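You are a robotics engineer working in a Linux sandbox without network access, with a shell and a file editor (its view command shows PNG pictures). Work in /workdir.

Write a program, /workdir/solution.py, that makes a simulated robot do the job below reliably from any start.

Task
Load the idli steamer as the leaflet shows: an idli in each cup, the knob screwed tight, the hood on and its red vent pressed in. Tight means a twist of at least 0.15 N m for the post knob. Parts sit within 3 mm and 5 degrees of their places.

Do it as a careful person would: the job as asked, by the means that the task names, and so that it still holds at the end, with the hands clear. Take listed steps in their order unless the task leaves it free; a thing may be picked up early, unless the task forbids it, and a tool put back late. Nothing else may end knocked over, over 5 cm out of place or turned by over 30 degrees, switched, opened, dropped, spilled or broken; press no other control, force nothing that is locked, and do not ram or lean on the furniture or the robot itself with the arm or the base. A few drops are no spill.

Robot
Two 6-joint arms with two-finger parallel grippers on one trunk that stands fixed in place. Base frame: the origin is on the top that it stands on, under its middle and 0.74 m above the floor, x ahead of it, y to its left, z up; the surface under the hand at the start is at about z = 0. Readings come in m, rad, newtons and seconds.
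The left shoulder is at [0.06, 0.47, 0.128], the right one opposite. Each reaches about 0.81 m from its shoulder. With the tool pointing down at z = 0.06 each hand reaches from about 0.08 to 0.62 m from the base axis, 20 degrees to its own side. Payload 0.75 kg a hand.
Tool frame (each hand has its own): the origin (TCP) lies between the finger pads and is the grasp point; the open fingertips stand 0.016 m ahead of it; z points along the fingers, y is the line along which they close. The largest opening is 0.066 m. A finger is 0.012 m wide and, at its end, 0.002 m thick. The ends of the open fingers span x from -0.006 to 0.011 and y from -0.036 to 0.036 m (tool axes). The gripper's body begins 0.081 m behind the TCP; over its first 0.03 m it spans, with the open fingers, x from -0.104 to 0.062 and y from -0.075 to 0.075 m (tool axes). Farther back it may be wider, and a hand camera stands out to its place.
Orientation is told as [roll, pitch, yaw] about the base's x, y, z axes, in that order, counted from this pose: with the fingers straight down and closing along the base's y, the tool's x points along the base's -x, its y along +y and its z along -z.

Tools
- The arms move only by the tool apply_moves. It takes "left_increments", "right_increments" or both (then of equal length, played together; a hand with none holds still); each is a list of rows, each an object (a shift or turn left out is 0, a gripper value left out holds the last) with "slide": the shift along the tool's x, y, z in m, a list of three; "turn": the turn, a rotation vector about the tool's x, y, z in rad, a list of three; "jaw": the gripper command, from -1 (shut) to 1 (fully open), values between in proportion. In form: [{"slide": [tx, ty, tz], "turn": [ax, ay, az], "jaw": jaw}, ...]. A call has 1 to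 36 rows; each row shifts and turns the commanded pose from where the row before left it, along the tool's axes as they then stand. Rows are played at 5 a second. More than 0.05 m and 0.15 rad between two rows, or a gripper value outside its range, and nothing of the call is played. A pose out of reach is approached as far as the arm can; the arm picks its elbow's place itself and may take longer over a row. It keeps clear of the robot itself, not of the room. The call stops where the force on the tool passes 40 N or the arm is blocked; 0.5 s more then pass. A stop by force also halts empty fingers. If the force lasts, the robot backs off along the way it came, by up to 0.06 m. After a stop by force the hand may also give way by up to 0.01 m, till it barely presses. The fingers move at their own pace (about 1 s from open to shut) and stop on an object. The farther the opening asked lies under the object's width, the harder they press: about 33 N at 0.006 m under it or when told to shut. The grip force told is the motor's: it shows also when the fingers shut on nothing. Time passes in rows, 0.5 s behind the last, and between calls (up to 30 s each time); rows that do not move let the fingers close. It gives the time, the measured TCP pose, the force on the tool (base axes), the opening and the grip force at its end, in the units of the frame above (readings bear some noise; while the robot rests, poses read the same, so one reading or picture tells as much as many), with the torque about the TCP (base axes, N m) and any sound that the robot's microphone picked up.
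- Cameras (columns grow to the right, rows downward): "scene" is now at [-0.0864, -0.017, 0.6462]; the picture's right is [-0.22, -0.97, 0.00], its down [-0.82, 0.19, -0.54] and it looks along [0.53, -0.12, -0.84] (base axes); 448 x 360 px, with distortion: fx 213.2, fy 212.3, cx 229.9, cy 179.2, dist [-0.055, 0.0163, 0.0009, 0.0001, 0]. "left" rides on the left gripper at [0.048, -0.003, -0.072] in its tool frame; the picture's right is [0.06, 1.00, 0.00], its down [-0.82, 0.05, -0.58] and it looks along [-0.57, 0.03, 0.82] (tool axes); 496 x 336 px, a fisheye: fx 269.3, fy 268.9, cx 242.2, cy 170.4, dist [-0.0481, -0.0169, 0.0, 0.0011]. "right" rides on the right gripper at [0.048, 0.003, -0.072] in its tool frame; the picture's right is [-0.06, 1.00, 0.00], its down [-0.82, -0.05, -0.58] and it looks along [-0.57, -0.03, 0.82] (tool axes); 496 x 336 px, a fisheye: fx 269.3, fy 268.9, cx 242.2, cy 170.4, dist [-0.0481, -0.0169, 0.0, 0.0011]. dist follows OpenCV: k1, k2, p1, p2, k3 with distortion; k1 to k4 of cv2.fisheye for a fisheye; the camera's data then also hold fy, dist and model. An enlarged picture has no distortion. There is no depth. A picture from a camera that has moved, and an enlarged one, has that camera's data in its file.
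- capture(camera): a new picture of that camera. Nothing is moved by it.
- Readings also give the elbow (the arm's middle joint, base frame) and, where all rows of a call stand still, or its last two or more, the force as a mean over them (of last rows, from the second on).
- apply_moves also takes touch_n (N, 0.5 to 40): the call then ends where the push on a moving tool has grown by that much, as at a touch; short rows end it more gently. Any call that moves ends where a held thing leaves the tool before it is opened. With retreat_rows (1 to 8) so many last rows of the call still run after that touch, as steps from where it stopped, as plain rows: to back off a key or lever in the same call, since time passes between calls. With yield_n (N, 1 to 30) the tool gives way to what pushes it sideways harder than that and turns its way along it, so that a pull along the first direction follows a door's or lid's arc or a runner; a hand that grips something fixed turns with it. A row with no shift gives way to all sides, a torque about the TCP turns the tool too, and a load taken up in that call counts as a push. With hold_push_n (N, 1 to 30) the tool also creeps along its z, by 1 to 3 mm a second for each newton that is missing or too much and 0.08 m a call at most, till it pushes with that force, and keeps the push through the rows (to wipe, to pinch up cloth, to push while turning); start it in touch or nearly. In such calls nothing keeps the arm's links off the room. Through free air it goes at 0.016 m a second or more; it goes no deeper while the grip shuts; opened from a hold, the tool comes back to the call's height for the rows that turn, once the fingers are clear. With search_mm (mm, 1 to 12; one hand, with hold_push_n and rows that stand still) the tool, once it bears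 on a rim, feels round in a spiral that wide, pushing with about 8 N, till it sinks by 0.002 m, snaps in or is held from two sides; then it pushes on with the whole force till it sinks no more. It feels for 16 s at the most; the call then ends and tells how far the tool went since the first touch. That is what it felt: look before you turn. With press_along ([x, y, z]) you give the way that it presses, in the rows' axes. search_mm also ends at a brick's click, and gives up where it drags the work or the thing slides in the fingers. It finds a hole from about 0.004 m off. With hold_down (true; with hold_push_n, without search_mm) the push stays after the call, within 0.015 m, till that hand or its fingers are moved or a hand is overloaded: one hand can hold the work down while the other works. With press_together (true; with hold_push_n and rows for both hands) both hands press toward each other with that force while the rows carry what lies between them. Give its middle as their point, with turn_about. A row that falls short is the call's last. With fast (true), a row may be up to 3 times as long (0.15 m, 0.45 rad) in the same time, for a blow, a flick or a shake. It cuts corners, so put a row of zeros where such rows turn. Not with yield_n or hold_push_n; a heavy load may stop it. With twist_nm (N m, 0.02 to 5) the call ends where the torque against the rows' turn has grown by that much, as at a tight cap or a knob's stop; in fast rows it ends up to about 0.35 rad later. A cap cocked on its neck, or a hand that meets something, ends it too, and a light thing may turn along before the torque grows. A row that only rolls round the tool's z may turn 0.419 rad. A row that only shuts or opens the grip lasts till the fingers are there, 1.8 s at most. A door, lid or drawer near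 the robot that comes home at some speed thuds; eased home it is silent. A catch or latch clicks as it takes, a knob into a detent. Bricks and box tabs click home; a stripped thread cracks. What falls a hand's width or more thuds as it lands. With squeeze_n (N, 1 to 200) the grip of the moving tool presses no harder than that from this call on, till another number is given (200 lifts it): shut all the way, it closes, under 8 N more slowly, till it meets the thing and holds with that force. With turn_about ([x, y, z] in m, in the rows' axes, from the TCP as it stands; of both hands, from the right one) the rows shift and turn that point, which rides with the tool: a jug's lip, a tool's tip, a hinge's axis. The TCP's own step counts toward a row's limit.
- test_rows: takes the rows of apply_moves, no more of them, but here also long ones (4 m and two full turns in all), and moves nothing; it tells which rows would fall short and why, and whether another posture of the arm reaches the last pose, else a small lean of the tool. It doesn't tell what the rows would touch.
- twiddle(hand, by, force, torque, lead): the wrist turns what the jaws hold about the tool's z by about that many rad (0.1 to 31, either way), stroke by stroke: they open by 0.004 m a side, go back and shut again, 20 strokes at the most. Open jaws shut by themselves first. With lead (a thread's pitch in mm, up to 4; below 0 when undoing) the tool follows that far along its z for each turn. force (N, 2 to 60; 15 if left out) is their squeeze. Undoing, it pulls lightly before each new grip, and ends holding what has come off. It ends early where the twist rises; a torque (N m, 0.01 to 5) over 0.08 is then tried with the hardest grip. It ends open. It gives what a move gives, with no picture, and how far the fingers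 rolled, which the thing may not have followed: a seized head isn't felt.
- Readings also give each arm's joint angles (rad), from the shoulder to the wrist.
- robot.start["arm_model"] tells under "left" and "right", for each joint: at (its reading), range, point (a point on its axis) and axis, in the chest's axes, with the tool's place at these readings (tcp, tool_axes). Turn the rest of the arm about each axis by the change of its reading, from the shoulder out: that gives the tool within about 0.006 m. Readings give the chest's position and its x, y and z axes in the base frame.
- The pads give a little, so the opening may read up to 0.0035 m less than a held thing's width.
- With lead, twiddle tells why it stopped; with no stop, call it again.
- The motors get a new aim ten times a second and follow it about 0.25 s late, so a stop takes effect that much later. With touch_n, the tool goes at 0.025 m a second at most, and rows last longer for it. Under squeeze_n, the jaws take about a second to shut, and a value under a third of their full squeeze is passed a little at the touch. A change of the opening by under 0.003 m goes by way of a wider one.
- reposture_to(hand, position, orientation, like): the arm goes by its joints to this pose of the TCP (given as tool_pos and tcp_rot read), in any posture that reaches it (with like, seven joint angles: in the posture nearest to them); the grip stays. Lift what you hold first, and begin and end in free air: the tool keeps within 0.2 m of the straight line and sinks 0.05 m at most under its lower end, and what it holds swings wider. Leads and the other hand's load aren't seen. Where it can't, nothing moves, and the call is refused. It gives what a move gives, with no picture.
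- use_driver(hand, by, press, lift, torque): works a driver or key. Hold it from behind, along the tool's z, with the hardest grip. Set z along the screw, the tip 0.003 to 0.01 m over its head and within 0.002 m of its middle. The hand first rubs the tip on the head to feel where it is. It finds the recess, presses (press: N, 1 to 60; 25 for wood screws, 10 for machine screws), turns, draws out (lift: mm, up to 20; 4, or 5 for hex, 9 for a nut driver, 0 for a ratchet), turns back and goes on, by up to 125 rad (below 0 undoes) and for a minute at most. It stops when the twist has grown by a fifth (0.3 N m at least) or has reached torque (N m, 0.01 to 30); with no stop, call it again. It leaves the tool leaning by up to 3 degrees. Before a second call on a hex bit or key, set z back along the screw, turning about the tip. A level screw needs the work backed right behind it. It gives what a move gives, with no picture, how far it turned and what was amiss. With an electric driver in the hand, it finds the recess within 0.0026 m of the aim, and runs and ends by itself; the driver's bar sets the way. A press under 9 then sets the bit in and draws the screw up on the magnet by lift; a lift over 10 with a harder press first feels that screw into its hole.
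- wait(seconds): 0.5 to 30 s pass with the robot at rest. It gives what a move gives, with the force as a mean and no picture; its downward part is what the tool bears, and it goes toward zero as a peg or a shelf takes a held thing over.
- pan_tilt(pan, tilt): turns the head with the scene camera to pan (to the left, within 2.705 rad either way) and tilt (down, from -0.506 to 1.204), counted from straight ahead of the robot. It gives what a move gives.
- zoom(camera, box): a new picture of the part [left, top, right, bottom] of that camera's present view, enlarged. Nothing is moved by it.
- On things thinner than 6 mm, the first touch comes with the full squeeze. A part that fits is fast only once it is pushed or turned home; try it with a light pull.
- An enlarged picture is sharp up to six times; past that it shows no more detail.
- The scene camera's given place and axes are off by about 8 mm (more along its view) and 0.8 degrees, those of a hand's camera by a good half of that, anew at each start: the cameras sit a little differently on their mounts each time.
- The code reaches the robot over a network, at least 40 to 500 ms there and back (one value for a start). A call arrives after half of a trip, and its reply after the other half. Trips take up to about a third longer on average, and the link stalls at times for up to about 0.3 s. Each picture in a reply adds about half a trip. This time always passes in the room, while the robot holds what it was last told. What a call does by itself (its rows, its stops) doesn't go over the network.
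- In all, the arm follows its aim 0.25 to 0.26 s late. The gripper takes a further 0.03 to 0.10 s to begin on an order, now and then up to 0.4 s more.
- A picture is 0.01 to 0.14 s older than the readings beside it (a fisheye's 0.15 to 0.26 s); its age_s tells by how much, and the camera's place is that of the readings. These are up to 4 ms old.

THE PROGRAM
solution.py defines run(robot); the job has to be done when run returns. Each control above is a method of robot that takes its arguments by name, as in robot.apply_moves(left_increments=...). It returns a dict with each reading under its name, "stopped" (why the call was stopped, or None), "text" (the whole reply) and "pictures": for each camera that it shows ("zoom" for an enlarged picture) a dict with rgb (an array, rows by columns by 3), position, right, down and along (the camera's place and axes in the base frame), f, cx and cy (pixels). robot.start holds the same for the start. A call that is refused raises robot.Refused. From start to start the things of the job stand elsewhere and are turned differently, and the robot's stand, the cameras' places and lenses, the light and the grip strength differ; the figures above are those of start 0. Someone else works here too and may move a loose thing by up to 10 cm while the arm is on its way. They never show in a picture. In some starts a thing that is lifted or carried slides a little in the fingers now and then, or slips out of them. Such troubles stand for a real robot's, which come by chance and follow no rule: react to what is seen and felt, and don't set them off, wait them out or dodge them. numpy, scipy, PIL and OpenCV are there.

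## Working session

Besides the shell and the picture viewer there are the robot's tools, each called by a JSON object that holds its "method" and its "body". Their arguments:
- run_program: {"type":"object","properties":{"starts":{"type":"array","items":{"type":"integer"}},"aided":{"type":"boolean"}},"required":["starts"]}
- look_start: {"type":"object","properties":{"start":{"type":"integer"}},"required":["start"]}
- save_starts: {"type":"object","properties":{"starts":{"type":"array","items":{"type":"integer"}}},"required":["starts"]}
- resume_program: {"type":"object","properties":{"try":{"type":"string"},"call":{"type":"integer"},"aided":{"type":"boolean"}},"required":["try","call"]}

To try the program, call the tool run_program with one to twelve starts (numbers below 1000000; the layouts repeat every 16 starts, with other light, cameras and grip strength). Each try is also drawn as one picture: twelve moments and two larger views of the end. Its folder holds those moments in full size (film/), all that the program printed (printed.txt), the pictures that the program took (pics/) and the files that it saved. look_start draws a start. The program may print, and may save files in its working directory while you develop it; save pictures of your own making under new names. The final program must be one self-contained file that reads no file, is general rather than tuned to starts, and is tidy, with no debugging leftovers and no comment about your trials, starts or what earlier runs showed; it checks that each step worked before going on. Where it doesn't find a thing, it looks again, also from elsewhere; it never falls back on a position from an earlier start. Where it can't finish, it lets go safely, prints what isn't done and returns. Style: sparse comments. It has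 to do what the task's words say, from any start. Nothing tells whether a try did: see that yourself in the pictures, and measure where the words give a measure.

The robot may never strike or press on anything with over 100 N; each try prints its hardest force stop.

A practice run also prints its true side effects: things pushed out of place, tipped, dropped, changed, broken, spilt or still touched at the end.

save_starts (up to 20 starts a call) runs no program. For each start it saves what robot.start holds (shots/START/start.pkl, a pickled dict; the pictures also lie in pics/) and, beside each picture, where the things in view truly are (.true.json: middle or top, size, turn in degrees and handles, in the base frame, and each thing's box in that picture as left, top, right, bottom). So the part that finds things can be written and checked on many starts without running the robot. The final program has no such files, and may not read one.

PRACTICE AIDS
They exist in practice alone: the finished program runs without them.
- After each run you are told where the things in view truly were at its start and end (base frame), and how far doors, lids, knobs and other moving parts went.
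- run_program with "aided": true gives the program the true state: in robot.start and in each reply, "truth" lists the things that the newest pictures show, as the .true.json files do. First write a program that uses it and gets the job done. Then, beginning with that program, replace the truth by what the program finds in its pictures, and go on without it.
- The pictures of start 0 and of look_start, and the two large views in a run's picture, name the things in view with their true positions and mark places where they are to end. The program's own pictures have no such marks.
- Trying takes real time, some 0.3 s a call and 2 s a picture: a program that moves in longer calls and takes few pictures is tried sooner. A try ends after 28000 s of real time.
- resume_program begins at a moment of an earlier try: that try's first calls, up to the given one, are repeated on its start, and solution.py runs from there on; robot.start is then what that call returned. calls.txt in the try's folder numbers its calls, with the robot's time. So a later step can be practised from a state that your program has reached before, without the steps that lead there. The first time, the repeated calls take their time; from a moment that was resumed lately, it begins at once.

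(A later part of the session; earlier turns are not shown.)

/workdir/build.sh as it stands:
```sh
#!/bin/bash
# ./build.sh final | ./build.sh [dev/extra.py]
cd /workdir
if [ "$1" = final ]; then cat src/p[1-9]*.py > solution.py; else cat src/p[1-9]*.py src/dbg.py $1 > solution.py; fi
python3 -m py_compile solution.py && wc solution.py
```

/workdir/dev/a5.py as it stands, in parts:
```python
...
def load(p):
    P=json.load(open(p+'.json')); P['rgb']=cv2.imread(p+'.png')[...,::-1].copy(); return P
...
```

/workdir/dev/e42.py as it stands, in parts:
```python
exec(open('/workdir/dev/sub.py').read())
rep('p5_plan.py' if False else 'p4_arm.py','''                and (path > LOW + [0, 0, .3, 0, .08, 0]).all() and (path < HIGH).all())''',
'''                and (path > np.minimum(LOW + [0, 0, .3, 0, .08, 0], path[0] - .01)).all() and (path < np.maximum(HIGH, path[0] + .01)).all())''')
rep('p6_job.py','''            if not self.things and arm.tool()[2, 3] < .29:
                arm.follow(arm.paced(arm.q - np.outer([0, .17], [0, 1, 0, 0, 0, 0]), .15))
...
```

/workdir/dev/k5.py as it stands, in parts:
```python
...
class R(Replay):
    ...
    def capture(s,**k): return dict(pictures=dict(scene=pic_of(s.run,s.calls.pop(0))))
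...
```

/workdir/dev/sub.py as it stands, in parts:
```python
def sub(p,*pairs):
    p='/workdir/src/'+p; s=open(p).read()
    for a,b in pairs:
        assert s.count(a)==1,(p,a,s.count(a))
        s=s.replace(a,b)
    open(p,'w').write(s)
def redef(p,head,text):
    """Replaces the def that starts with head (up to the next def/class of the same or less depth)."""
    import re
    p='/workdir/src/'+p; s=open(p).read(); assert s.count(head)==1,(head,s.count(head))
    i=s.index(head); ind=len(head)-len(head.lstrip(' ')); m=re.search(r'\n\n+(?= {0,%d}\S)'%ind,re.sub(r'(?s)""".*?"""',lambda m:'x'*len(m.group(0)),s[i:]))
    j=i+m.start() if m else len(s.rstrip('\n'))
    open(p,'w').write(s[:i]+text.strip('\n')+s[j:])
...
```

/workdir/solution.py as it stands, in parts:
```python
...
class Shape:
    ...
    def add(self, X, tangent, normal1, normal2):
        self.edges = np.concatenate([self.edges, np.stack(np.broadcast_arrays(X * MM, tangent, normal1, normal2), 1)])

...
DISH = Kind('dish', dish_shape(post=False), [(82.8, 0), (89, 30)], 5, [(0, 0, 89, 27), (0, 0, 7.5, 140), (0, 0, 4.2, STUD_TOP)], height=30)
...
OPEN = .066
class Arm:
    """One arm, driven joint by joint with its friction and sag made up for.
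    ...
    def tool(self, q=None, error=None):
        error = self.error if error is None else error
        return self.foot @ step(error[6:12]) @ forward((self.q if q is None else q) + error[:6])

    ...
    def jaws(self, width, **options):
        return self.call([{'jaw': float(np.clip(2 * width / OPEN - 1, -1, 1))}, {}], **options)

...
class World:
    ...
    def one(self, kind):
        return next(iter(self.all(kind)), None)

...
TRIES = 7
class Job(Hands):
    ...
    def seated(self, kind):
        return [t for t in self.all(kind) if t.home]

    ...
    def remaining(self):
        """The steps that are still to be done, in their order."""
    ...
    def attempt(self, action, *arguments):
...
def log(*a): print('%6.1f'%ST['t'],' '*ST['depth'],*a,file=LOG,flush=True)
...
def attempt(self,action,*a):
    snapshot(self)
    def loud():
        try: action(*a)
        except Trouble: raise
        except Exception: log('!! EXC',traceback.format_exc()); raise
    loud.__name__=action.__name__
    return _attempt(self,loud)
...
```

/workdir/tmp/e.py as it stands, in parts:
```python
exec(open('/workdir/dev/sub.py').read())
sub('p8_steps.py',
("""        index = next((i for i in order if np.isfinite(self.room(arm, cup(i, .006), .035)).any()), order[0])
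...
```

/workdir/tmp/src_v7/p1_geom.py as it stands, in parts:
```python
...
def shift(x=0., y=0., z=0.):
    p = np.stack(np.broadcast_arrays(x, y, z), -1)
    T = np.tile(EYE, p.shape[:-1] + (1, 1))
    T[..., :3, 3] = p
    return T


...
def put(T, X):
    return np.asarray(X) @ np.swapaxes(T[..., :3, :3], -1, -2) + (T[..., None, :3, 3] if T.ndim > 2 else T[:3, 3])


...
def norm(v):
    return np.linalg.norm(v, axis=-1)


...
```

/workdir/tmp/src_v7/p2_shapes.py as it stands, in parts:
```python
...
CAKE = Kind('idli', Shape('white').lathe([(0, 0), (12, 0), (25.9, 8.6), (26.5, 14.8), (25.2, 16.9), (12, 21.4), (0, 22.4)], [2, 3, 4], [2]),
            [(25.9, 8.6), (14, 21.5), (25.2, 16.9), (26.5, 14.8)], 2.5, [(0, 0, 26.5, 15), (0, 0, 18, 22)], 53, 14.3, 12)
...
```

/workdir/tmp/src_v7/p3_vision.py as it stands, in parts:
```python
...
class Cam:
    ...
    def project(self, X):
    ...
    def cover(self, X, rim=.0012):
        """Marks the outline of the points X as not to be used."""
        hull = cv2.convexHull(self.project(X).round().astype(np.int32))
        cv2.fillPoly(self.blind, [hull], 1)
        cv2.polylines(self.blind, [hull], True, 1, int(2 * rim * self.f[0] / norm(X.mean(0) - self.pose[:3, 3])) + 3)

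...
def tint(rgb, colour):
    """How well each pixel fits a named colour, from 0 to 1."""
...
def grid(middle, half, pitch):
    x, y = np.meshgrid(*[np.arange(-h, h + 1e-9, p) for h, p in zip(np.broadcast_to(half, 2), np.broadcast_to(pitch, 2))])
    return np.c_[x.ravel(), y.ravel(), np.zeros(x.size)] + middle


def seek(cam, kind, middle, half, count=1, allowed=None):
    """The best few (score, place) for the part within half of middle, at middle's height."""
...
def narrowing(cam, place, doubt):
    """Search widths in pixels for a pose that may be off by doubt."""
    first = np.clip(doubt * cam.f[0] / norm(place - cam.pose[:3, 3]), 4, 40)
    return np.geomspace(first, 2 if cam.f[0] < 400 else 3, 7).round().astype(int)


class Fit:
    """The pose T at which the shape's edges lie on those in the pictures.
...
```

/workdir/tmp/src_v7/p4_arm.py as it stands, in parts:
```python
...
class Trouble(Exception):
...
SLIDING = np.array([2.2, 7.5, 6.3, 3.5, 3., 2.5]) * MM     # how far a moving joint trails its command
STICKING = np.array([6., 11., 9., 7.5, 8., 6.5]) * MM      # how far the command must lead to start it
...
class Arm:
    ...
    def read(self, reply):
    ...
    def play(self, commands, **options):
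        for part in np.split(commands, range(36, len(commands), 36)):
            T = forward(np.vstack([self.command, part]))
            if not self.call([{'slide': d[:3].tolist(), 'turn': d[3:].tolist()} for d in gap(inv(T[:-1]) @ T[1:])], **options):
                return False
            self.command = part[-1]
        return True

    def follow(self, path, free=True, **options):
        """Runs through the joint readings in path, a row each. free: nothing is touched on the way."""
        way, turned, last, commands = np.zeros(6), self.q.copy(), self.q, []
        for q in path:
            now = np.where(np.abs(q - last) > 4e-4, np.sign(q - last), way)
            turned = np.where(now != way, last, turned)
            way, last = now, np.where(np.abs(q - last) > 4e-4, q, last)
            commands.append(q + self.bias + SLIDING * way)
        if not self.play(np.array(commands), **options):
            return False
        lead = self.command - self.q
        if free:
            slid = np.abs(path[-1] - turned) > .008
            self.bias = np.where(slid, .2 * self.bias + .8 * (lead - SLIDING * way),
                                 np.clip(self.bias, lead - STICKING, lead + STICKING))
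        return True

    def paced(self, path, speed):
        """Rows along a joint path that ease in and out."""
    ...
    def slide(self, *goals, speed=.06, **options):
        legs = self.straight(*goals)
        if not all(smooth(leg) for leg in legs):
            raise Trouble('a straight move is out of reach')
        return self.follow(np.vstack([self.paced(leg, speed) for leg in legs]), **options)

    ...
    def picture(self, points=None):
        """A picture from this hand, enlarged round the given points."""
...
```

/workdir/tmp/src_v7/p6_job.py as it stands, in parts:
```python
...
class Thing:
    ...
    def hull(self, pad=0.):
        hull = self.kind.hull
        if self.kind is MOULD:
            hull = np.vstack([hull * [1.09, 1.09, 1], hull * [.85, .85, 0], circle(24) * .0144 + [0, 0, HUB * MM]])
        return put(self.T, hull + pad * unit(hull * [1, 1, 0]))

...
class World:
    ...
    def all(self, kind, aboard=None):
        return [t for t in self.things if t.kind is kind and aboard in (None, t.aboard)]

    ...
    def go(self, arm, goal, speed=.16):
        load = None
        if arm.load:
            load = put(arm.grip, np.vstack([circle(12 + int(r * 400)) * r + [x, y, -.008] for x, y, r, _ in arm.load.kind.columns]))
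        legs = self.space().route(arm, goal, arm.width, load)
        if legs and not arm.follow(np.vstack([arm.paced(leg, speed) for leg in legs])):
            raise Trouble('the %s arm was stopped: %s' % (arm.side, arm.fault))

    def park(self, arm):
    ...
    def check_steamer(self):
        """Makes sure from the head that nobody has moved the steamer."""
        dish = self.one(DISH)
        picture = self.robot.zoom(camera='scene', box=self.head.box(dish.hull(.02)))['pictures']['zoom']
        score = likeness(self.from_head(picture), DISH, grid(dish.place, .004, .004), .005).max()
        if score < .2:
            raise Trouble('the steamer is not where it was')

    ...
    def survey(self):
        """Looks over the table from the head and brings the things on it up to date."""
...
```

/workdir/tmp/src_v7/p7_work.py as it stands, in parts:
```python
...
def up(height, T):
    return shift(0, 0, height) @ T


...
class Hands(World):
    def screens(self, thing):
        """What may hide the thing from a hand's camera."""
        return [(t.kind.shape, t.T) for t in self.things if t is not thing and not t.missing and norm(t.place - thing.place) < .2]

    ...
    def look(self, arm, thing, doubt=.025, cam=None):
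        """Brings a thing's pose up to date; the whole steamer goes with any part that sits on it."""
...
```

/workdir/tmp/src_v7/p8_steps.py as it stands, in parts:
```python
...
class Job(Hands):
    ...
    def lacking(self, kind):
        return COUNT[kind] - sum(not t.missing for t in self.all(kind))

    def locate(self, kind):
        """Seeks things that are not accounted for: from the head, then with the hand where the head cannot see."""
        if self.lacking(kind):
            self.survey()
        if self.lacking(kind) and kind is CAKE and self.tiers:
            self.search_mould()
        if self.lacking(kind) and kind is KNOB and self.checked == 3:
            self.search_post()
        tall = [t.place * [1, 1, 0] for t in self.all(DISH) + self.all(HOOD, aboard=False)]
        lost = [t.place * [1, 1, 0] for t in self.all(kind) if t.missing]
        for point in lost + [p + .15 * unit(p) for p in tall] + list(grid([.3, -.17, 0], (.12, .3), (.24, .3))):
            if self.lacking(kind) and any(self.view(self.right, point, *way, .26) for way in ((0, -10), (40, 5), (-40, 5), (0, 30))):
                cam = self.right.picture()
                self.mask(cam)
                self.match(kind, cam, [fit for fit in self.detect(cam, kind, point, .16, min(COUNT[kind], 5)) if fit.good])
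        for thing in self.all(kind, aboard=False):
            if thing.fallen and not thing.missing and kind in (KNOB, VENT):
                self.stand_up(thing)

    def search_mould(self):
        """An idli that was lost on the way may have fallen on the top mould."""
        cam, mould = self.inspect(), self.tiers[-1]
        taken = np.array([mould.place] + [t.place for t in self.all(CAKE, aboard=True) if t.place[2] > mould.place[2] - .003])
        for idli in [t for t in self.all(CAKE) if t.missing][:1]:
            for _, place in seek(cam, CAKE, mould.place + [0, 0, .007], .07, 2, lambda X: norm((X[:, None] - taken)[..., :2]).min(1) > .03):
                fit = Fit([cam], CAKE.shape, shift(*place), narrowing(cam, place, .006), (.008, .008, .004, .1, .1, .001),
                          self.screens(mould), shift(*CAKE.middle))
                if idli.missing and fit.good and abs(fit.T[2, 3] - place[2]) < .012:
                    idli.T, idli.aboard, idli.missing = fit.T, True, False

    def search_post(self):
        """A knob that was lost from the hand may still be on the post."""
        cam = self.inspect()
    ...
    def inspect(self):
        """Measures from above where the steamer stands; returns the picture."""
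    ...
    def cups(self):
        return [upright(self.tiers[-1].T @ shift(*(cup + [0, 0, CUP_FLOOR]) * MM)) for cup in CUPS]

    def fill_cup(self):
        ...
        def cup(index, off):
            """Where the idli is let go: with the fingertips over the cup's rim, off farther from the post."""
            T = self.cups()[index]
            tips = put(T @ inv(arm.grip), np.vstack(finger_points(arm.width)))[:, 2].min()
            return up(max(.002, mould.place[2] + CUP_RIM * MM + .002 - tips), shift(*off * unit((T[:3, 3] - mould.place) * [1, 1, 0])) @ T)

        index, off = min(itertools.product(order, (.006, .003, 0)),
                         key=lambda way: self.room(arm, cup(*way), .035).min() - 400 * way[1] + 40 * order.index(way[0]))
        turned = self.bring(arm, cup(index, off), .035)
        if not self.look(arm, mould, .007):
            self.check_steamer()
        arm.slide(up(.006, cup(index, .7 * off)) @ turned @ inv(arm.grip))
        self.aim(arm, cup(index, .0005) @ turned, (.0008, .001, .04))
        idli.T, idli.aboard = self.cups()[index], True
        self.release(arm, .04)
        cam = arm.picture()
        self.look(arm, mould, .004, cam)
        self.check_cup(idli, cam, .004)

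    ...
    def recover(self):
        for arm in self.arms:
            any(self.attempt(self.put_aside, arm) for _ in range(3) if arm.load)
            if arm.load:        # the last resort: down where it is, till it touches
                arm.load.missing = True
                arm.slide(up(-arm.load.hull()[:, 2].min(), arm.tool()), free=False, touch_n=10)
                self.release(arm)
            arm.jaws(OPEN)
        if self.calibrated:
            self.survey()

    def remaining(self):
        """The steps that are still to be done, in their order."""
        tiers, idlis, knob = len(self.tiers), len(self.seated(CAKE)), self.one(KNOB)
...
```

View /workdir/tmp/v.png

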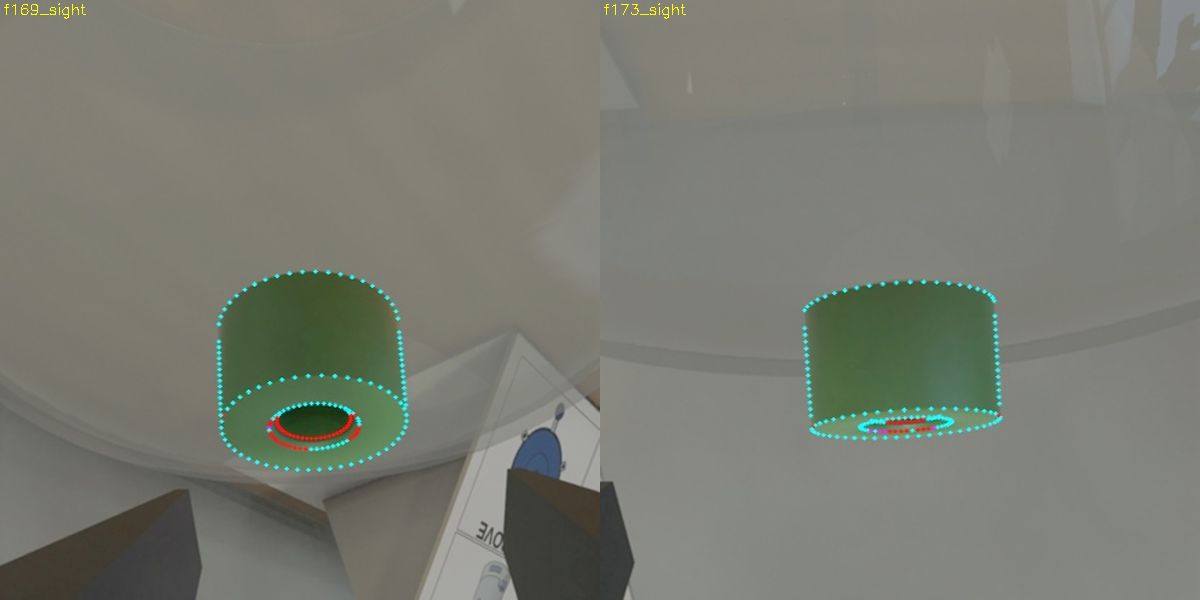

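```bash
cd /workdir; cat > tmp/e1.py <<'E'
exec(open('/workdir/dev/sub.py').read())
sub('p4_arm.py',("""        if not self.play(np.array(commands), **options):
            return False
        lead = self.command - self.q
        if free:
            slid = np.abs(path[-1] - turned) > .008
            self.bias = np.where(slid, .2 * self.bias + .8 * (lead - SLIDING * way),
                                 np.clip(self.bias, lead - STICKING, lead + STICKING))
        return True
""","""        played = self.play(np.array(commands), **options)
        if free and not played:
            raise Trouble('the %s arm was stopped: %s' % (self.side, self.fault))
        if free:
            lead, slid = self.command - self.q, np.abs(path[-1] - turned) > .008
            self.bias = np.where(slid, .2 * self.bias + .8 * (lead - SLIDING * way),
                                 np.clip(self.bias, lead - STICKING, lead + STICKING))
"""),("        return self.follow(np.vstack([self.paced(leg, speed) for leg in legs]), **options)","        self.follow(np.vstack([self.paced(leg, speed) for leg in legs]), **options)"))
sub('p6_job.py',("""        if legs and not arm.follow(np.vstack([arm.paced(leg, speed) for leg in legs])):
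            raise Trouble('the %s arm was stopped: %s' % (arm.side, arm.fault))
""","""        if legs:
            arm.follow(np.vstack([arm.paced(leg, speed) for leg in legs]))
"""))
sub('p8_steps.py',("""        if self.lacking(kind) and kind is CAKE and self.tiers:
            self.search_mould()
""",""),
("""        if self.calibrated:
            self.survey()
""","""        if self.calibrated:
            self.survey()
        if self.checked < len(self.tiers):
            self.search_mould()
"""),
("""        if not self.look(arm, mould, .007):
            self.check_steamer()
        arm.slide(up(.006, cup(index""","""        cam = arm.picture(mould.hull(.007))
        if not self.look(arm, mould, .007, cam):
            self.check_steamer()
        cam.cover(idli.hull())
        rgb, seen = cam.read(cam.project(put(self.cups()[index], grid([0, 0, .008], .016, .004))))
        if seen.sum() > 8 and tint(rgb, 'white')[seen].mean() > .7:
            raise Trouble('the cup is taken')
        arm.slide(up(.006, cup(index"""))
redef('p8_steps.py','    def search_mould(','''    def search_mould(self):
        """An idli that was lost on the way may have fallen on the top mould."""
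        cam, mould = self.inspect(), self.tiers[-1]
        taken = np.array([mould.place] + [t.place for t in self.all(CAKE, aboard=True) if t.place[2] > mould.place[2] - .003])
        doubtful = sorted(self.all(CAKE, aboard=False), key=lambda t: 2 * t.missing + t.fallen)
        for _, place in seek(cam, CAKE, mould.place + [0, 0, .007], .07, 2, lambda X: norm((X[:, None] - taken)[..., :2]).min(1) > .03):
            fit = Fit([cam], CAKE.shape, shift(*place), narrowing(cam, place, .006), (.008, .008, .004, .1, .1, .001),
                      self.screens(mould), shift(*CAKE.middle))
            if doubtful and fit.good and abs(fit.T[2, 3] - place[2]) < .012:
                idli = doubtful.pop()
                idli.T, idli.aboard, idli.missing = fit.T, True, False
                idli.home = any(norm(put(fit.T, CAKE.middle) - put(cup, CAKE.middle)) < .003 for cup in self.cups())
''')
E
python3 tmp/e1.py; grep -n "\.slide(\|\.follow(" src/p[5-8]*.py | grep -E "if |= " ; cat dev/sub.py; cat src/p5_plan.py
```

```text
def sub(p,*pairs):
    p='/workdir/src/'+p; s=open(p).read()
    for a,b in pairs:
        assert s.count(a)==1,(p,a,s.count(a))
        s=s.replace(a,b)
    open(p,'w').write(s)
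def redef(p,head,text):
    """Replaces the def that starts with head (up to the next def/class of the same or less depth)."""
    import re
    p='/workdir/src/'+p; s=open(p).read(); assert s.count(head)==1,(head,s.count(head))
    i=s.index(head); ind=len(head)-len(head.lstrip(' ')); m=re.search(r'\n\n+(?= {0,%d}\S)'%ind,re.sub(r'(?s)""".*?"""',lambda m:'x'*len(m.group(0)),s[i:]))
    j=i+m.start() if m else len(s.rstrip('\n'))
    open(p,'w').write(s[:i]+text.strip('\n')+s[j:])
def rep(p,a,b): return _sub0(p,(a,b))
_sub0=sub

# ---------------------------------------------------------------- clearance

def block(near, far, pitch=9):
    """Points on the faces between two rectangles, each given as (x0, x1, y0, y1, z) in mm."""
    near, far = np.array(near, float), np.array(far, float)
    size = np.abs([max(near[1] - near[0], far[1] - far[0]), max(near[3] - near[2], far[3] - far[2]), far[4] - near[4]])
    u = np.stack(np.meshgrid(*[np.linspace(0, 1, int(s / pitch) + 2) for s in size]), -1).reshape(-1, 3)
    u = u[((u == 0) | (u == 1)).any(1)]
    r = near + u[:, 2:] * (far - near)
    return np.c_[r[:, 0] + u[:, 0] * (r[:, 1] - r[:, 0]), r[:, 2] + u[:, 1] * (r[:, 3] - r[:, 2]), r[:, 4]] * MM


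FINGER = np.vstack([block((-5, 5, 0, 1.5, 16), (-10, 8, 1.5, 7.5, 1), 5), block((-12, 10, 2, 10, -6), (-27, 20, 5, 25, -45), 12),
                    block((-22, 20, 5, 25, -57), (-20, 20, 5, 25, -68), 14)])
BODY = np.vstack([block((-17, 17, -75, 75, -70), (-19, 19, -75, 75, -92), 12), block((-31, 31, -35, 35, -88), (-40, 16, -20, 20, -130), 14),
                  block((30, 42, -3, 3, -79), (30, 42, -3, 3, -85)),
                  put(shift(.048, 0, -.072) @ turn('y', rad(-35)), block((-7, 7, -7, 7, 2), (-7, 7, -7, 7, -14))),
                  put(shift(-.0825, 0, -.1046) @ turn('y', rad(25)), block((-21, 21, -21, 21, 0), (-21, 21, -21, 21, -23), 11)),
                  block((-62, -45, -12, 12, -112), (-62, -45, -12, 12, -128), 12)])
FIXTURES = [(0, 0, .055, .05), (0, 0, .035, 1.)] + [
    column for x, y, _ in SHOULDER.values() for column in ((x, y, .1, .02), (x, y, .065, .15), (x - .11, y, .07, .075))]
BARRED = [(0, 0, .066)] + [(x, y, .129) for x, y, _ in SHOULDER.values()]      # the robot keeps its open fingers out of these
LEAFLET_LEAN, LEAFLET_HEIGHT = rad(26), .27
SIDES = -.64, .47       # beyond these the table is not looked over, so the hands stay high


def finger_points(width):
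    side = FINGER + [.003, width / 2, 0]
    return side, side * [1, -1, 1]


def finger_hulls(width):
    side = block((-5, 5, 0, 1.5, 16), (-30, 21, 7, 30, -56), 6) + [.003, width / 2, 0]
    return side, side * [1, -1, 1]


class Space:
    """What the arms must keep clear of: upright columns (x, y, radius, top) and leaning leaflets (x, y0, y1)."""

    def __init__(self, columns, leaflets):
        self.columns, self.leaflets = np.array(FIXTURES + list(columns), float), leaflets

    def distance(self, X, reach):
        """How far each point is from the nearest obstacle; exact up to reach."""
        x, y, z = X.reshape(-1, 3).T.astype(np.float32)
        d = np.minimum(z + .002, outside(np.minimum(y - SIDES[0], SIDES[1] - y), z - .14))
        for x0, y0, y1 in self.leaflets:
            k = np.flatnonzero(x > x0 - reach)
            face = (x0 - x[k]) * np.cos(LEAFLET_LEAN) + z[k] * np.sin(LEAFLET_LEAN)
            d[k] = np.minimum(d[k], outside(outside(face, z[k] - LEAFLET_HEIGHT), np.maximum(y0 - y[k], y[k] - y1)))
        index, ceiling = np.arange(len(d)), np.inf
        for cx, cy, r, top in sorted(self.columns.tolist(), key=lambda column: -column[3]):
            if top < ceiling - .015:
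                ceiling, k = top, np.flatnonzero(z < top + reach)
                x, y, z, index = x[k], y[k], z[k], index[k]
            k = np.flatnonzero((np.abs(x - cx) < r + reach) & (np.abs(y - cy) < r + reach))
            d[index[k]] = np.minimum(d[index[k]], outside(np.hypot(x[k] - cx, y[k] - cy) - r, z[k] - top))
        return d.reshape(X.shape[:-1])

    def margin(self, arm, q, width, least=0., load=None):
        """Clearance of each posture, as a share of the room that its tightest point should have."""
        tool = arm.tool(q)
        points = np.vstack([*finger_points(width), BODY] + ([] if load is None else [load]))
        wanted = np.maximum(np.clip(.002 + .11 * (.016 - points[:, 2]), .002, .012), least)
        share = (self.distance(put(tool, points), .025) / wanted).min(-1)
        sides = put(tool, [[0, .045, -.02], [0, -.045, -.02]])[..., :2]
        for x, y, r in BARRED:
            share = np.minimum(share, (norm(sides - [x, y]).min(-1) - r) / .004)
        wrist = put(tool, [[0, 0, -.145], [0, 0, -.17], [0, 0, -.2]])
        fore = put(arm.foot @ elbow(q), np.outer(np.linspace(.1, .28, 7), [1, 0, 0]))
        return np.minimum(share, ((self.distance(np.concatenate([wrist, fore], -2), .07) - .036) / .018).min(-1))

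    def cost(self, arm, poses, width):
        """poses: for each candidate the tool poses that it passes through."""
        q = arm.joints(poses)
        cost = strain(q).max(-1)
        cost[~(np.abs(np.diff(q, axis=-2)).max((-1, -2)) < 1.2)] = np.inf
        fit = np.isfinite(cost)
        if fit.any():
            share = self.margin(arm, q[fit].reshape(-1, 6), width).reshape(fit.sum(), -1).min(-1)
            cost[fit] += np.where(share > .3, 3 / np.clip(share, .3, 1.6) ** 2 - 3 / 1.6 ** 2, np.inf)
        return cost

    def climb(self, arm, P, height, width, load):
        """Two joint paths from P to that height: straight up, then drawn in and tipped if the arm is too short."""
        top = next((T for T in shift(0, 0, np.linspace(max(height - P[2, 3], 0), 0, 6)) @ P if np.isfinite(strain(arm.joints(T)))), P)
        first, short = arm.joints(between(P, top, np.linspace(0, 1, 12))), height - top[2, 3]
        toward = unit((P[:3, 3] - arm.foot[:3, 3]) * [1, 1, 0])
        options = [(.3, first[-1:])]
        for inward, tip in itertools.product((0, .06, .12), (0, .25, .5)) if short > .01 else ():
            T = step([0, 0, 0, *np.cross(toward, [0, 0, tip])]) @ top
            T[:3, 3] = top[:3, 3] - inward * toward + [0, 0, short]
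            leg = arm.joints(between(top, T, np.linspace(0, 1, 8)))
            if smooth(leg) and np.isfinite(strain(leg[-1])):
                options.append((min(self.margin(arm, leg, width, .008, load).min(), 1) - inward - .3 * tip, leg))
        return first, max(options, key=lambda option: option[0])[1]

    def route(self, arm, goal, width, load=None):
        """Joint paths up, across and down to goal, as low as there is room for."""
        start, best = arm.tool(), (0, None)
        for height in np.arange(min(start[2, 3], goal[2, 3], .42), .43, .025):
            (rise, leave), (sink, arrive) = (self.climb(arm, P, height, width, load) for P in (start, goal))
            for across in crossings(arm, leave[-1], arrive[-1], height):
                legs = [leg for leg in (rise, leave, across, arrive[::-1], sink[::-1]) if not np.ptp(leg, axis=0).max() < 1e-3]
                if all(map(smooth, legs)):
                    share = self.margin(arm, across, width, .015, load)
                    # Where lifting does not help, the ends may be tighter than is asked of the way between them.
                    near = [np.clip(s + (height < P[2, 3] + .04) + 12 * norm(arm.tool(across)[:, :3, 3] - P[:3, 3]) + .6 * norm(across - q), .05, 1)
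                            for s, P, q in ((.8 * share[0], start, rise[0]), (.8 * share[-1], goal, sink[0]))]
                    score = share / np.minimum(*near)
                    if score.min() >= 1:
                        return legs
                    escape = (.55 + height / 10) * (score[3:].min() >= 1)       # from a start that is too close to something
                    best = max(best, (max(score.min(), escape), legs), key=lambda option: option[0])
        if best[0] < .55:
            raise Trouble('no clear way for the %s arm' % arm.side)
        return best[1]


def outside(a, b):
    return np.sqrt(np.maximum(a, 0) ** 2 + np.maximum(b, 0) ** 2) + np.minimum(np.maximum(a, b), 0)


def crossings(arm, q0, q1, height):
    """Ways from one posture to another: swinging round the shoulder, joint by joint, and drawn in on the way."""
    u = np.linspace(0, 1, 25)[:, None]
    ends = []
    for T in arm.tool(np.array([q0, q1])):
        x, y, z = T[:3, 3] - arm.foot[:3, 3]
        yaw, tilt, roll = Rotation.from_matrix((T @ DOWN)[:3, :3]).as_euler('ZYX')
        ends.append(np.array([np.arctan2(y, x), np.hypot(x, y), z, wrap(yaw - np.arctan2(y, x)), tilt, roll]))
    for inward in (0, .08, .16):
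        az, r, z, yaw, tilt, roll = (ends[0] + u * (ends[1] - ends[0])).T
        arc = np.minimum(1, 1.6 * np.sin(np.pi * u[:, 0])) * (inward > 0)
        r, z = np.maximum(r - inward * arc, np.minimum(r, .24)), z + arc * np.maximum(height - arm.foot[2, 3] - z, 0)
        yield arm.joints(arm.foot @ turn('z', az) @ shift(r, 0, z) @ turn('z', yaw) @ turn('y', tilt) @ turn('x', roll) @ DOWN)
        if not inward:
            yield q0 + u * (q1 - q0)
```

```bash
cd /workdir; cat > dev/x40.py <<'E'

def DEV(robot):
    rng=np.random.default_rng(int(abs(robot.start['right_tool_pos'][0])*1e4)+int(robot.start['pictures']['scene']['f']*100))
    job=Job(robot); done=set(); _follow=Arm.follow
    def follow(self,path,free=True,**k):
        who=[f.name for f in traceback.extract_stack()]
        key=len(job.seated(CAKE))
        if self.load and self.load.kind is CAKE and 'bring' in who and 'set_down' not in who and key not in done:
            done.add(key)
            X=(self.tool(path)@self.grip)[:,:3,3]; d=norm((X-job.one(DISH).place)[:,:2])
            near=np.flatnonzero(d<.1); i=max(rng.choice(near),1)
            _follow(self,path[:i+1]); at=(self.tool()@self.grip)[:3,3]-job.tiers[-1].place
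            self.jaws(OPEN); robot.wait(seconds=1); robot.capture(camera='scene'); a=list(ST['truth']); robot.capture(camera='right')
            dish=job.one(DISH).place
            I={tuple(t['centre']):t['tilt'] for t in a+ST['truth'] if t['name']=='idli'}
            known=[put(t.T,CAKE.middle) for t in job.all(CAKE) if t is not self.load]
            new=[(np.array(c),t) for c,t in I.items() if min(norm((np.array(c)-k)) for k in known)>.014]
            log('DROP',key,'row',i,'of',len(path),'rel',at*1000,'r %.0f'%(1000*norm(at[:2])),'landed',[('r %.0f'%(1000*norm((c-dish)[:2])),(c-job.tiers[-1].place)*1000,t) for c,t in new])
            raise Trouble('test drop')
        return _follow(self,path,free,**k)
    Arm.follow=follow
    fewest,failures=np.inf,0
    while job.checked<3 and failures<TRIES:
        if len(job.remaining())<fewest: fewest,failures=len(job.remaining()),0
        if not job.attempt(job.remaining()[0]):
            failures+=1; any(job.attempt(job.recover) for _ in range(4))
    print('left',len(job.remaining()))
    job.attempt(job.park,job.right); robot.capture(camera='scene')
E
./build.sh dev/x40.py; python3 -c "import ast;ast.parse(open('solution.py').read())"
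```

```text
  2042  12967 106918 solution.py
```

{"method": "run_program", "body": {"starts": [222,223,224,225,226,227], "aided": true}}

```text
start 222: the program ran to its end; ended at 1015 s after 616 calls; force stops 0; side effects: none; picture: runs/035_start222/film.png
truly, at the start (base frame, m): steamer dish middle [0.325, -0.11, 0.079], turned -90.0 degrees; idli mould middle [0.229, 0.06, 0.021], turned -90.0 degrees; idli middle [0.202, -0.468, 0.015], turned -6.0 degrees; idli middle [0.121, -0.354, 0.011], turned 63.0 degrees; idli middle [0.088, -0.194, 0.011], turned -157.0 degrees; idli mould middle [0.25, 0.217, 0.021], turned -55.0 degrees; idli middle [0.226, -0.262, 0.015], turned 121.0 degrees; idli middle [0.452, -0.478, 0.011], turned -171.0 degrees; idli middle [0.464, -0.159, 0.011], turned 87.0 degrees; idli mould middle [0.427, 0.227, 0.021], turned -97.0 degrees; idli middle [0.342, -0.348, 0.015], turned -27.0 degrees; idli middle [0.31, -0.466, 0.015], turned 85.0 degrees; idli middle [0.47, -0.301, 0.011], turned 73.0 degrees; steamer hood middle [0.46, 0.05, 0.088], turned -90.0 degrees; post knob middle [0.086, -0.078, 0.011], turned 77.0 degrees; steam vent middle [0.191, -0.078, 0.012], turned -13.0 degrees
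truly, at the end (base frame, m): steamer dish middle [0.326, -0.108, 0.079], turned -91.0 degrees; idli mould middle [0.321, -0.107, 0.041], turned -91.0 degrees; idli middle [0.213, -0.449, 0.015], turned -8.0 degrees; idli middle [0.283, -0.107, 0.076], turned 141.0 degrees; idli mould middle [0.32, -0.108, 0.083], turned -90.0 degrees; idli middle [0.347, -0.146, 0.116], turned 104.0 degrees; idli middle [0.282, -0.108, 0.034], turned -120.0 degrees; idli mould middle [0.329, -0.104, 0.126], turned 149.0 degrees; idli middle [0.347, -0.145, 0.076], turned 26.0 degrees; idli middle [0.364, -0.209, 0.018], turned -141.0 degrees; idli middle [0.349, -0.144, 0.034], turned 123.0 degrees; steamer hood middle [0.46, 0.05, 0.088], turned -90.0 degrees; post knob middle [0.086, -0.078, 0.011], turned 77.0 degrees; steam vent middle [0.191, -0.078, 0.012], turned -13.0 degrees; filter lid middle [0.255, 0.395, 0.014], turned -90.0 degrees; steel platter middle [0.304, -0.349, 0.006], turned -92.0 degrees
fill cup: test drop
put aside: the idli is not in the fingers
fill cup: test drop
put aside: the idli is not in the fingers
fill cup: test drop
put aside: the idli is not in the fingers
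fill cup: the right arm was stopped: stopped in row 5 (right hand): the held thing left the tool; the commanded pose is now the measured one
put aside: the idli is not in the fingers
fill cup: the right arm was stopped: stopped in row 5 (right hand): the held thing left the tool; the commanded pose is now the measured one
put aside: the idli is not in the fingers
fill cup: test drop
put aside: the idli is not in the fingers
fill cup: test drop
put aside: the idli is not in the fingers
fill cup: test drop
put aside: the idli is not in the fingers
fill cup: the idli is not where it was
fill cup: test drop
put aside: the idli is not in the fingers
fill cup: the idli is not where it was
fill cup: the idli is not where it was
fill cup: the idli is not in the fingers
fill cup: the idli is not where it was
fill cup: the idli is not where it was
fill cup: the idli is not where it was
fill cup: the idli is not where it was
fill cup: the idli is not where it was
fill cup: the idli is not where it was
left 7

start 223: the program ran to its end; ended at 1410 s after 788 calls; force stops 0; side effects: none; picture: runs/035_start223/film.png
truly, at the start (base frame, m): steamer dish middle [0.325, -0.11, 0.079], turned -90.0 degrees; idli mould middle [0.229, 0.06, 0.021], turned -90.0 degrees; idli middle [0.271, -0.271, 0.015], turned -88.0 degrees; idli middle [0.225, -0.395, 0.015], turned -3.0 degrees; idli middle [0.319, -0.37, 0.015], turned 165.0 degrees; idli mould middle [0.25, 0.217, 0.021], turned -55.0 degrees; idli middle [0.07, -0.177, 0.011], turned 87.0 degrees; idli middle [0.463, -0.253, 0.011], turned -135.0 degrees; idli middle [0.454, -0.356, 0.011], turned 129.0 degrees; idli mould middle [0.415, 0.227, 0.021], turned -110.0 degrees; idli middle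 [0.287, -0.469, 0.016], turned 10.0 degrees; idli middle [0.083, -0.3, 0.011], turned -136.0 degrees; idli middle [0.368, -0.443, 0.015], turned -90.0 degrees; steamer hood middle [0.46, 0.05, 0.088], turned -90.0 degrees; post knob middle [0.122, -0.014, 0.011], turned -124.0 degrees; steam vent middle [0.141, -0.11, 0.012], turned -149.0 degrees
truly, at the end (base frame, m): steamer dish middle [0.327, -0.109, 0.079], turned -89.0 degrees; idli mould middle [0.321, -0.109, 0.041], turned -89.0 degrees; idli middle [0.283, -0.11, 0.034], turned -14.0 degrees; idli middle [0.275, -0.201, 0.025], turned -147.0 degrees; idli middle [0.348, -0.146, 0.076], turned -127.0 degrees; idli mould middle [0.322, -0.109, 0.083], turned -90.0 degrees; idli middle [0.348, -0.07, 0.076], turned 81.0 degrees; idli middle [0.348, -0.146, 0.034], turned -113.0 degrees; idli middle [0.346, -0.071, 0.034], turned -48.0 degrees; idli mould middle [0.33, -0.104, 0.126], turned 151.0 degrees; idli middle [0.35, -0.147, 0.117], turned 113.0 degrees; idli middle [0.286, -0.109, 0.076], turned -87.0 degrees; idli middle [0.285, -0.109, 0.118], turned 162.0 degrees; steamer hood middle [0.46, 0.05, 0.088], turned -90.0 degrees; post knob middle [0.122, -0.014, 0.011], turned -124.0 degrees; steam vent middle [0.141, -0.11, 0.012], turned -149.0 degrees
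fill cup: test drop
put aside: the idli is not in the fingers
fill cup: test drop
put aside: the idli is not in the fingers
fill cup: test drop
put aside: the idli is not in the fingers
fill cup: test drop
put aside: the idli is not in the fingers
fill cup: test drop
put aside: the idli is not in the fingers
fill cup: the idli is not where it was
fill cup: test drop
put aside: the idli is not in the fingers
fill cup: test drop
put aside: the idli is not in the fingers
fill cup: the idli is not where it was
fill cup: the idli is not where it was
fill cup: the idli is not where it was
fill cup: the idli is not where it was
fill cup: test drop
put aside: the idli is not in the fingers
fill cup: the idli is not where it was
fill cup: the idli is not where it was
fill cup: no idli was found
fill cup: no idli was found
fill cup: no idli was found
fill cup: the idli is not where it was
fill cup: no idli was found
left 6

start 224: the program ran to its end; ended at 861 s after 486 calls; force stops 0; side effects: none; picture: runs/035_start224/film.png
truly, at the start (base frame, m): steamer dish middle [0.4, -0.222, 0.079], turned -95.0 degrees; idli mould middle [0.279, -0.04, 0.021], turned -90.0 degrees; idli middle [0.307, -0.391, 0.015], turned -17.0 degrees; idli middle [0.185, -0.346, 0.013], turned -63.0 degrees; idli middle [0.496, -0.427, 0.013], turned 153.0 degrees; idli mould middle [0.3, 0.117, 0.021], turned -55.0 degrees; idli middle [0.119, -0.229, 0.011], turned -82.0 degrees; idli middle [0.34, -0.465, 0.015], turned -90.0 degrees; idli middle [0.41, -0.541, 0.015], turned 166.0 degrees; idli mould middle [0.469, 0.123, 0.021], turned -97.0 degrees; idli middle [0.405, -0.385, 0.015], turned 92.0 degrees; idli middle [0.418, -0.465, 0.015], turned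 -90.0 degrees; idli middle [0.028, -0.307, 0.011], turned -42.0 degrees; steamer hood middle [0.51, -0.05, 0.088], turned -90.0 degrees; post knob middle [0.249, -0.161, 0.011], turned 43.0 degrees; steam vent middle [0.534, -0.34, 0.012], turned -64.0 degrees
truly, at the end (base frame, m): steamer dish middle [0.402, -0.219, 0.079], turned -95.0 degrees; idli mould middle [0.397, -0.219, 0.041], turned -95.0 degrees; idli middle [0.425, -0.184, 0.118], turned -15.0 degrees; idli middle [0.422, -0.259, 0.034], turned -122.0 degrees; idli middle [0.358, -0.215, 0.076], turned -175.0 degrees; idli mould middle [0.397, -0.219, 0.083], turned -96.0 degrees; idli middle [0.421, -0.257, 0.076], turned -112.0 degrees; idli middle [0.418, -0.259, 0.118], turned -120.0 degrees; idli mould middle [0.405, -0.215, 0.125], turned 145.0 degrees; idli middle [0.359, -0.215, 0.034], turned 121.0 degrees; idli middle [0.428, -0.182, 0.034], turned -173.0 degrees; idli middle [0.36, -0.214, 0.118], turned -17.0 degrees; steamer hood middle [0.51, -0.05, 0.088], turned -90.0 degrees; post knob middle [0.249, -0.161, 0.011], turned 43.0 degrees; steam vent middle [0.534, -0.34, 0.012], turned -64.0 degrees; steel platter middle [0.34, -0.465, 0.006], turned -90.0 degrees
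fill cup: the idli is not where it was
fill cup: test drop
put aside: the idli is not in the fingers
fill cup: test drop
put aside: the idli is not in the fingers
fill cup: test drop
put aside: the idli is not in the fingers
fill cup: test drop
put aside: the idli is not in the fingers
fill cup: test drop
put aside: the idli is not in the fingers
fill cup: test drop
put aside: the idli is not in the fingers
stack mould: the fingers did not get round the mould
fill cup: test drop
put aside: the idli is not in the fingers
fill cup: test drop
put aside: the idli is not in the fingers
fill cup: test drop
put aside: the idli is not in the fingers
left 4

start 225: the program ran to its end; ended at 917 s after 585 calls; force stops 0; side effects: none; picture: runs/035_start225/film.png
truly, at the start (base frame, m): steamer dish middle [0.375, -0.16, 0.079], turned -90.0 degrees; idli mould middle [0.279, 0.01, 0.021], turned -90.0 degrees; idli middle [0.521, -0.497, 0.011], turned -162.0 degrees; idli middle [0.24, -0.46, 0.015], turned 162.0 degrees; idli middle [0.065, -0.185, 0.011], turned -143.0 degrees; idli mould middle [0.3, 0.167, 0.021], turned -55.0 degrees; idli middle [0.512, -0.184, 0.011], turned 76.0 degrees; idli middle [0.264, -0.324, 0.015], turned -99.0 degrees; idli middle [0.44, -0.392, 0.015], turned -91.0 degrees; idli mould middle [0.463, 0.194, 0.021], turned -100.0 degrees; idli middle [0.338, -0.416, 0.015], turned 102.0 degrees; idli middle [0.528, -0.375, 0.011], turned -79.0 degrees; idli middle [0.412, -0.311, 0.016], turned -141.0 degrees; steamer hood middle [0.51, 0.0, 0.088], turned -90.0 degrees; post knob middle [0.221, -0.097, 0.011], turned -2.0 degrees; steam vent middle [0.157, -0.087, 0.012], turned 61.0 degrees
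truly, at the end (base frame, m): steamer dish middle [0.352, -0.141, 0.079], turned -90.0 degrees; idli mould middle [0.347, -0.14, 0.041], turned -90.0 degrees; idli middle [0.309, -0.14, 0.034], turned -141.0 degrees; idli middle [0.307, -0.141, 0.118], turned 158.0 degrees; idli mould middle [0.346, -0.14, 0.083], turned -91.0 degrees; idli middle [0.374, -0.102, 0.034], turned 29.0 degrees; idli middle [0.373, -0.104, 0.118], turned -43.0 degrees; idli middle [0.373, -0.177, 0.076], turned -20.0 degrees; idli mould middle [0.355, -0.135, 0.125], turned 150.0 degrees; idli middle [0.373, -0.178, 0.118], turned 164.0 degrees; idli middle [0.375, -0.178, 0.034], turned -26.0 degrees; idli middle [0.308, -0.138, 0.076], turned -127.0 degrees; steamer hood middle [0.51, 0.0, 0.088], turned -90.0 degrees; post knob middle [0.221, -0.097, 0.011], turned -2.0 degrees; steam vent middle [0.157, -0.087, 0.012], turned 61.0 degrees; steel platter middle [0.34, -0.415, 0.006], turned -90.0 degrees
calibrate: something was moved while the cameras were checked
fill cup: test drop
put aside: the idli is not in the fingers
fill cup: test drop
put aside: the idli is not in the fingers
fill cup: test drop
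put aside: the idli is not in the fingers
fill cup: test drop
put aside: the idli is not in the fingers
fill cup: test drop
put aside: the idli is not in the fingers
fill cup: test drop
put aside: the idli is not in the fingers
check tier: an idli does not sit in its cup
fill cup: the right arm was stopped: stopped in row 5 (right hand): the held thing left the tool; the commanded pose is now the measured one
put aside: the idli is not in the fingers
fill cup: test drop
put aside: the idli is not in the fingers
fill cup: the right arm was stopped: stopped in row 12 (right hand): the held thing left the tool; the commanded pose is now the measured one
put aside: the idli is not in the fingers
fill cup: test drop
put aside: the idli is not in the fingers
left 4

start 226: the program ran to its end; ended at 1160 s after 609 calls; force stops 0; side effects: none; picture: runs/035_start226/film.png
truly, at the start (base frame, m): steamer dish middle [0.322, -0.121, 0.079], turned -91.0 degrees; idli mould middle [0.229, 0.06, 0.021], turned -90.0 degrees; idli middle [0.185, -0.292, 0.015], turned 106.0 degrees; idli middle [0.467, -0.184, 0.011], turned -126.0 degrees; idli middle [0.301, -0.485, 0.016], turned 91.0 degrees; idli mould middle [0.25, 0.217, 0.021], turned -55.0 degrees; idli middle [0.284, -0.303, 0.015], turned -89.0 degrees; idli middle [0.029, -0.265, 0.011], turned -153.0 degrees; idli middle [0.349, -0.277, 0.015], turned -177.0 degrees; idli mould middle [0.415, 0.227, 0.021], turned -110.0 degrees; idli middle [0.443, -0.446, 0.013], turned -73.0 degrees; idli middle [0.321, -0.383, 0.015], turned 66.0 degrees; idli middle [0.459, -0.361, 0.011], turned -77.0 degrees; steamer hood middle [0.46, 0.05, 0.088], turned -90.0 degrees; post knob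 middle [0.086, -0.162, 0.011], turned -101.0 degrees; steam vent middle [0.455, -0.098, 0.012], turned -118.0 degrees
truly, at the end (base frame, m): steamer dish middle [0.323, -0.12, 0.079], turned -91.0 degrees; idli mould middle [0.318, -0.119, 0.041], turned -92.0 degrees; idli middle [0.344, -0.157, 0.118], turned 69.0 degrees; idli middle [0.347, -0.083, 0.034], turned -155.0 degrees; idli middle [0.345, -0.083, 0.076], turned 102.0 degrees; idli mould middle [0.318, -0.119, 0.083], turned -92.0 degrees; idli middle [0.282, -0.118, 0.076], turned -100.0 degrees; idli middle [0.278, -0.118, 0.118], turned 137.0 degrees; idli middle [0.282, -0.117, 0.034], turned -164.0 degrees; idli mould middle [0.325, -0.115, 0.125], turned 149.0 degrees; idli middle [0.344, -0.157, 0.076], turned -21.0 degrees; idli middle [0.346, -0.082, 0.118], turned -84.0 degrees; idli middle [0.345, -0.157, 0.034], turned -27.0 degrees; steamer hood middle [0.46, 0.05, 0.088], turned -90.0 degrees; post knob middle [0.086, -0.162, 0.011], turned -101.0 degrees; steam vent middle [0.545, -0.028, 0.013], turned 146.0 degrees
fill cup: test drop
put aside: the idli is not in the fingers
fill cup: test drop
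put aside: the idli is not in the fingers
fill cup: test drop
put aside: the idli is not in the fingers
fill cup: test drop
put aside: the idli is not in the fingers
fill cup: test drop
put aside: the idli is not in the fingers
fill cup: test drop
put aside: the idli is not in the fingers
fill cup: test drop
put aside: the idli is not in the fingers
fill cup: test drop
put aside: the idli is not in the fingers
fill cup: the idli is not where it was
fill cup: an idli does not sit in its cup
fill cup: the idli is not where it was
fill cup: test drop
put aside: the idli is not in the fingers
left 4

start 227: the program ran to its end; ended at 1175 s after 794 calls; force stops 0; side effects: none; picture: runs/035_start227/film.png
truly, at the start (base frame, m): steamer dish middle [0.345, -0.12, 0.079], turned -91.0 degrees; idli mould middle [0.242, 0.058, 0.021], turned -89.0 degrees; idli middle [0.206, -0.35, 0.015], turned -96.0 degrees; idli middle [0.366, -0.449, 0.015], turned 34.0 degrees; idli middle [0.055, -0.177, 0.011], turned 95.0 degrees; idli mould middle [0.25, 0.217, 0.021], turned -55.0 degrees; idli middle [0.085, -0.298, 0.011], turned 143.0 degrees; idli middle [0.29, -0.365, 0.015], turned -90.0 degrees; idli middle [0.227, -0.446, 0.015], turned 25.0 degrees; idli mould middle [0.419, 0.264, 0.021], turned -98.0 degrees; idli middle [-0.009, -0.317, 0.011], turned 121.0 degrees; idli middle [0.368, -0.365, 0.015], turned -90.0 degrees; idli middle [0.466, -0.334, 0.011], turned 35.0 degrees; steamer hood middle [0.46, 0.05, 0.088], turned -90.0 degrees; post knob middle [0.484, -0.147, 0.011], turned -91.0 degrees; steam vent middle [0.092, -0.028, 0.012], turned -61.0 degrees
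truly, at the end (base frame, m): steamer dish middle [0.346, -0.118, 0.079], turned -91.0 degrees; idli mould middle [0.34, -0.118, 0.041], turned -87.0 degrees; idli middle [0.304, -0.116, 0.076], turned 22.0 degrees; idli middle [0.457, -0.14, 0.015], turned -17.0 degrees; idli middle [0.367, -0.155, 0.076], turned -173.0 degrees; idli mould middle [0.341, -0.117, 0.083], turned -91.0 degrees; idli middle [0.304, -0.12, 0.034], turned -167.0 degrees; idli middle [0.304, -0.117, 0.118], turned 149.0 degrees; idli mould middle [0.349, -0.113, 0.126], turned 149.0 degrees; idli middle [0.367, -0.158, 0.117], turned -178.0 degrees; idli middle [0.365, -0.08, 0.034], turned 104.0 degrees; idli middle [0.369, -0.154, 0.034], turned 81.0 degrees; steamer hood middle [0.46, 0.05, 0.088], turned -90.0 degrees; post knob middle [0.229, -0.055, 0.011], turned -59.0 degrees; steam vent middle [0.092, -0.028, 0.012], turned -61.0 degrees; filter lid middle [0.255, 0.395, 0.014], turned -90.0 degrees
fill cup: test drop
put aside: the idli is not in the fingers
fill cup: test drop
put aside: the idli is not in the fingers
fill cup: test drop
put aside: the idli is not in the fingers
check tier: an idli does not sit in its cup
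fill cup: test drop
put aside: the idli is not in the fingers
fill cup: the idli is not where it was
fill cup: the idli is not where it was
fill cup: test drop
put aside: the idli is not in the fingers
fill cup: test drop
put aside: the idli is not in the fingers
fill cup: the fingers did not get round the idli
fill cup: the idli is not in the fingers
fill cup: test drop
put aside: the idli is not in the fingers
fill cup: test drop
put aside: the idli is not in the fingers
fill cup: there is no room to grasp the idli
fill cup: the idli is not where it was
fill cup: the idli is not where it was
fill cup: the idli is not where it was
fill cup: the idli is not where it was
fill cup: the idli is not where it was
fill cup: there is no room to grasp the idli
left 6
```

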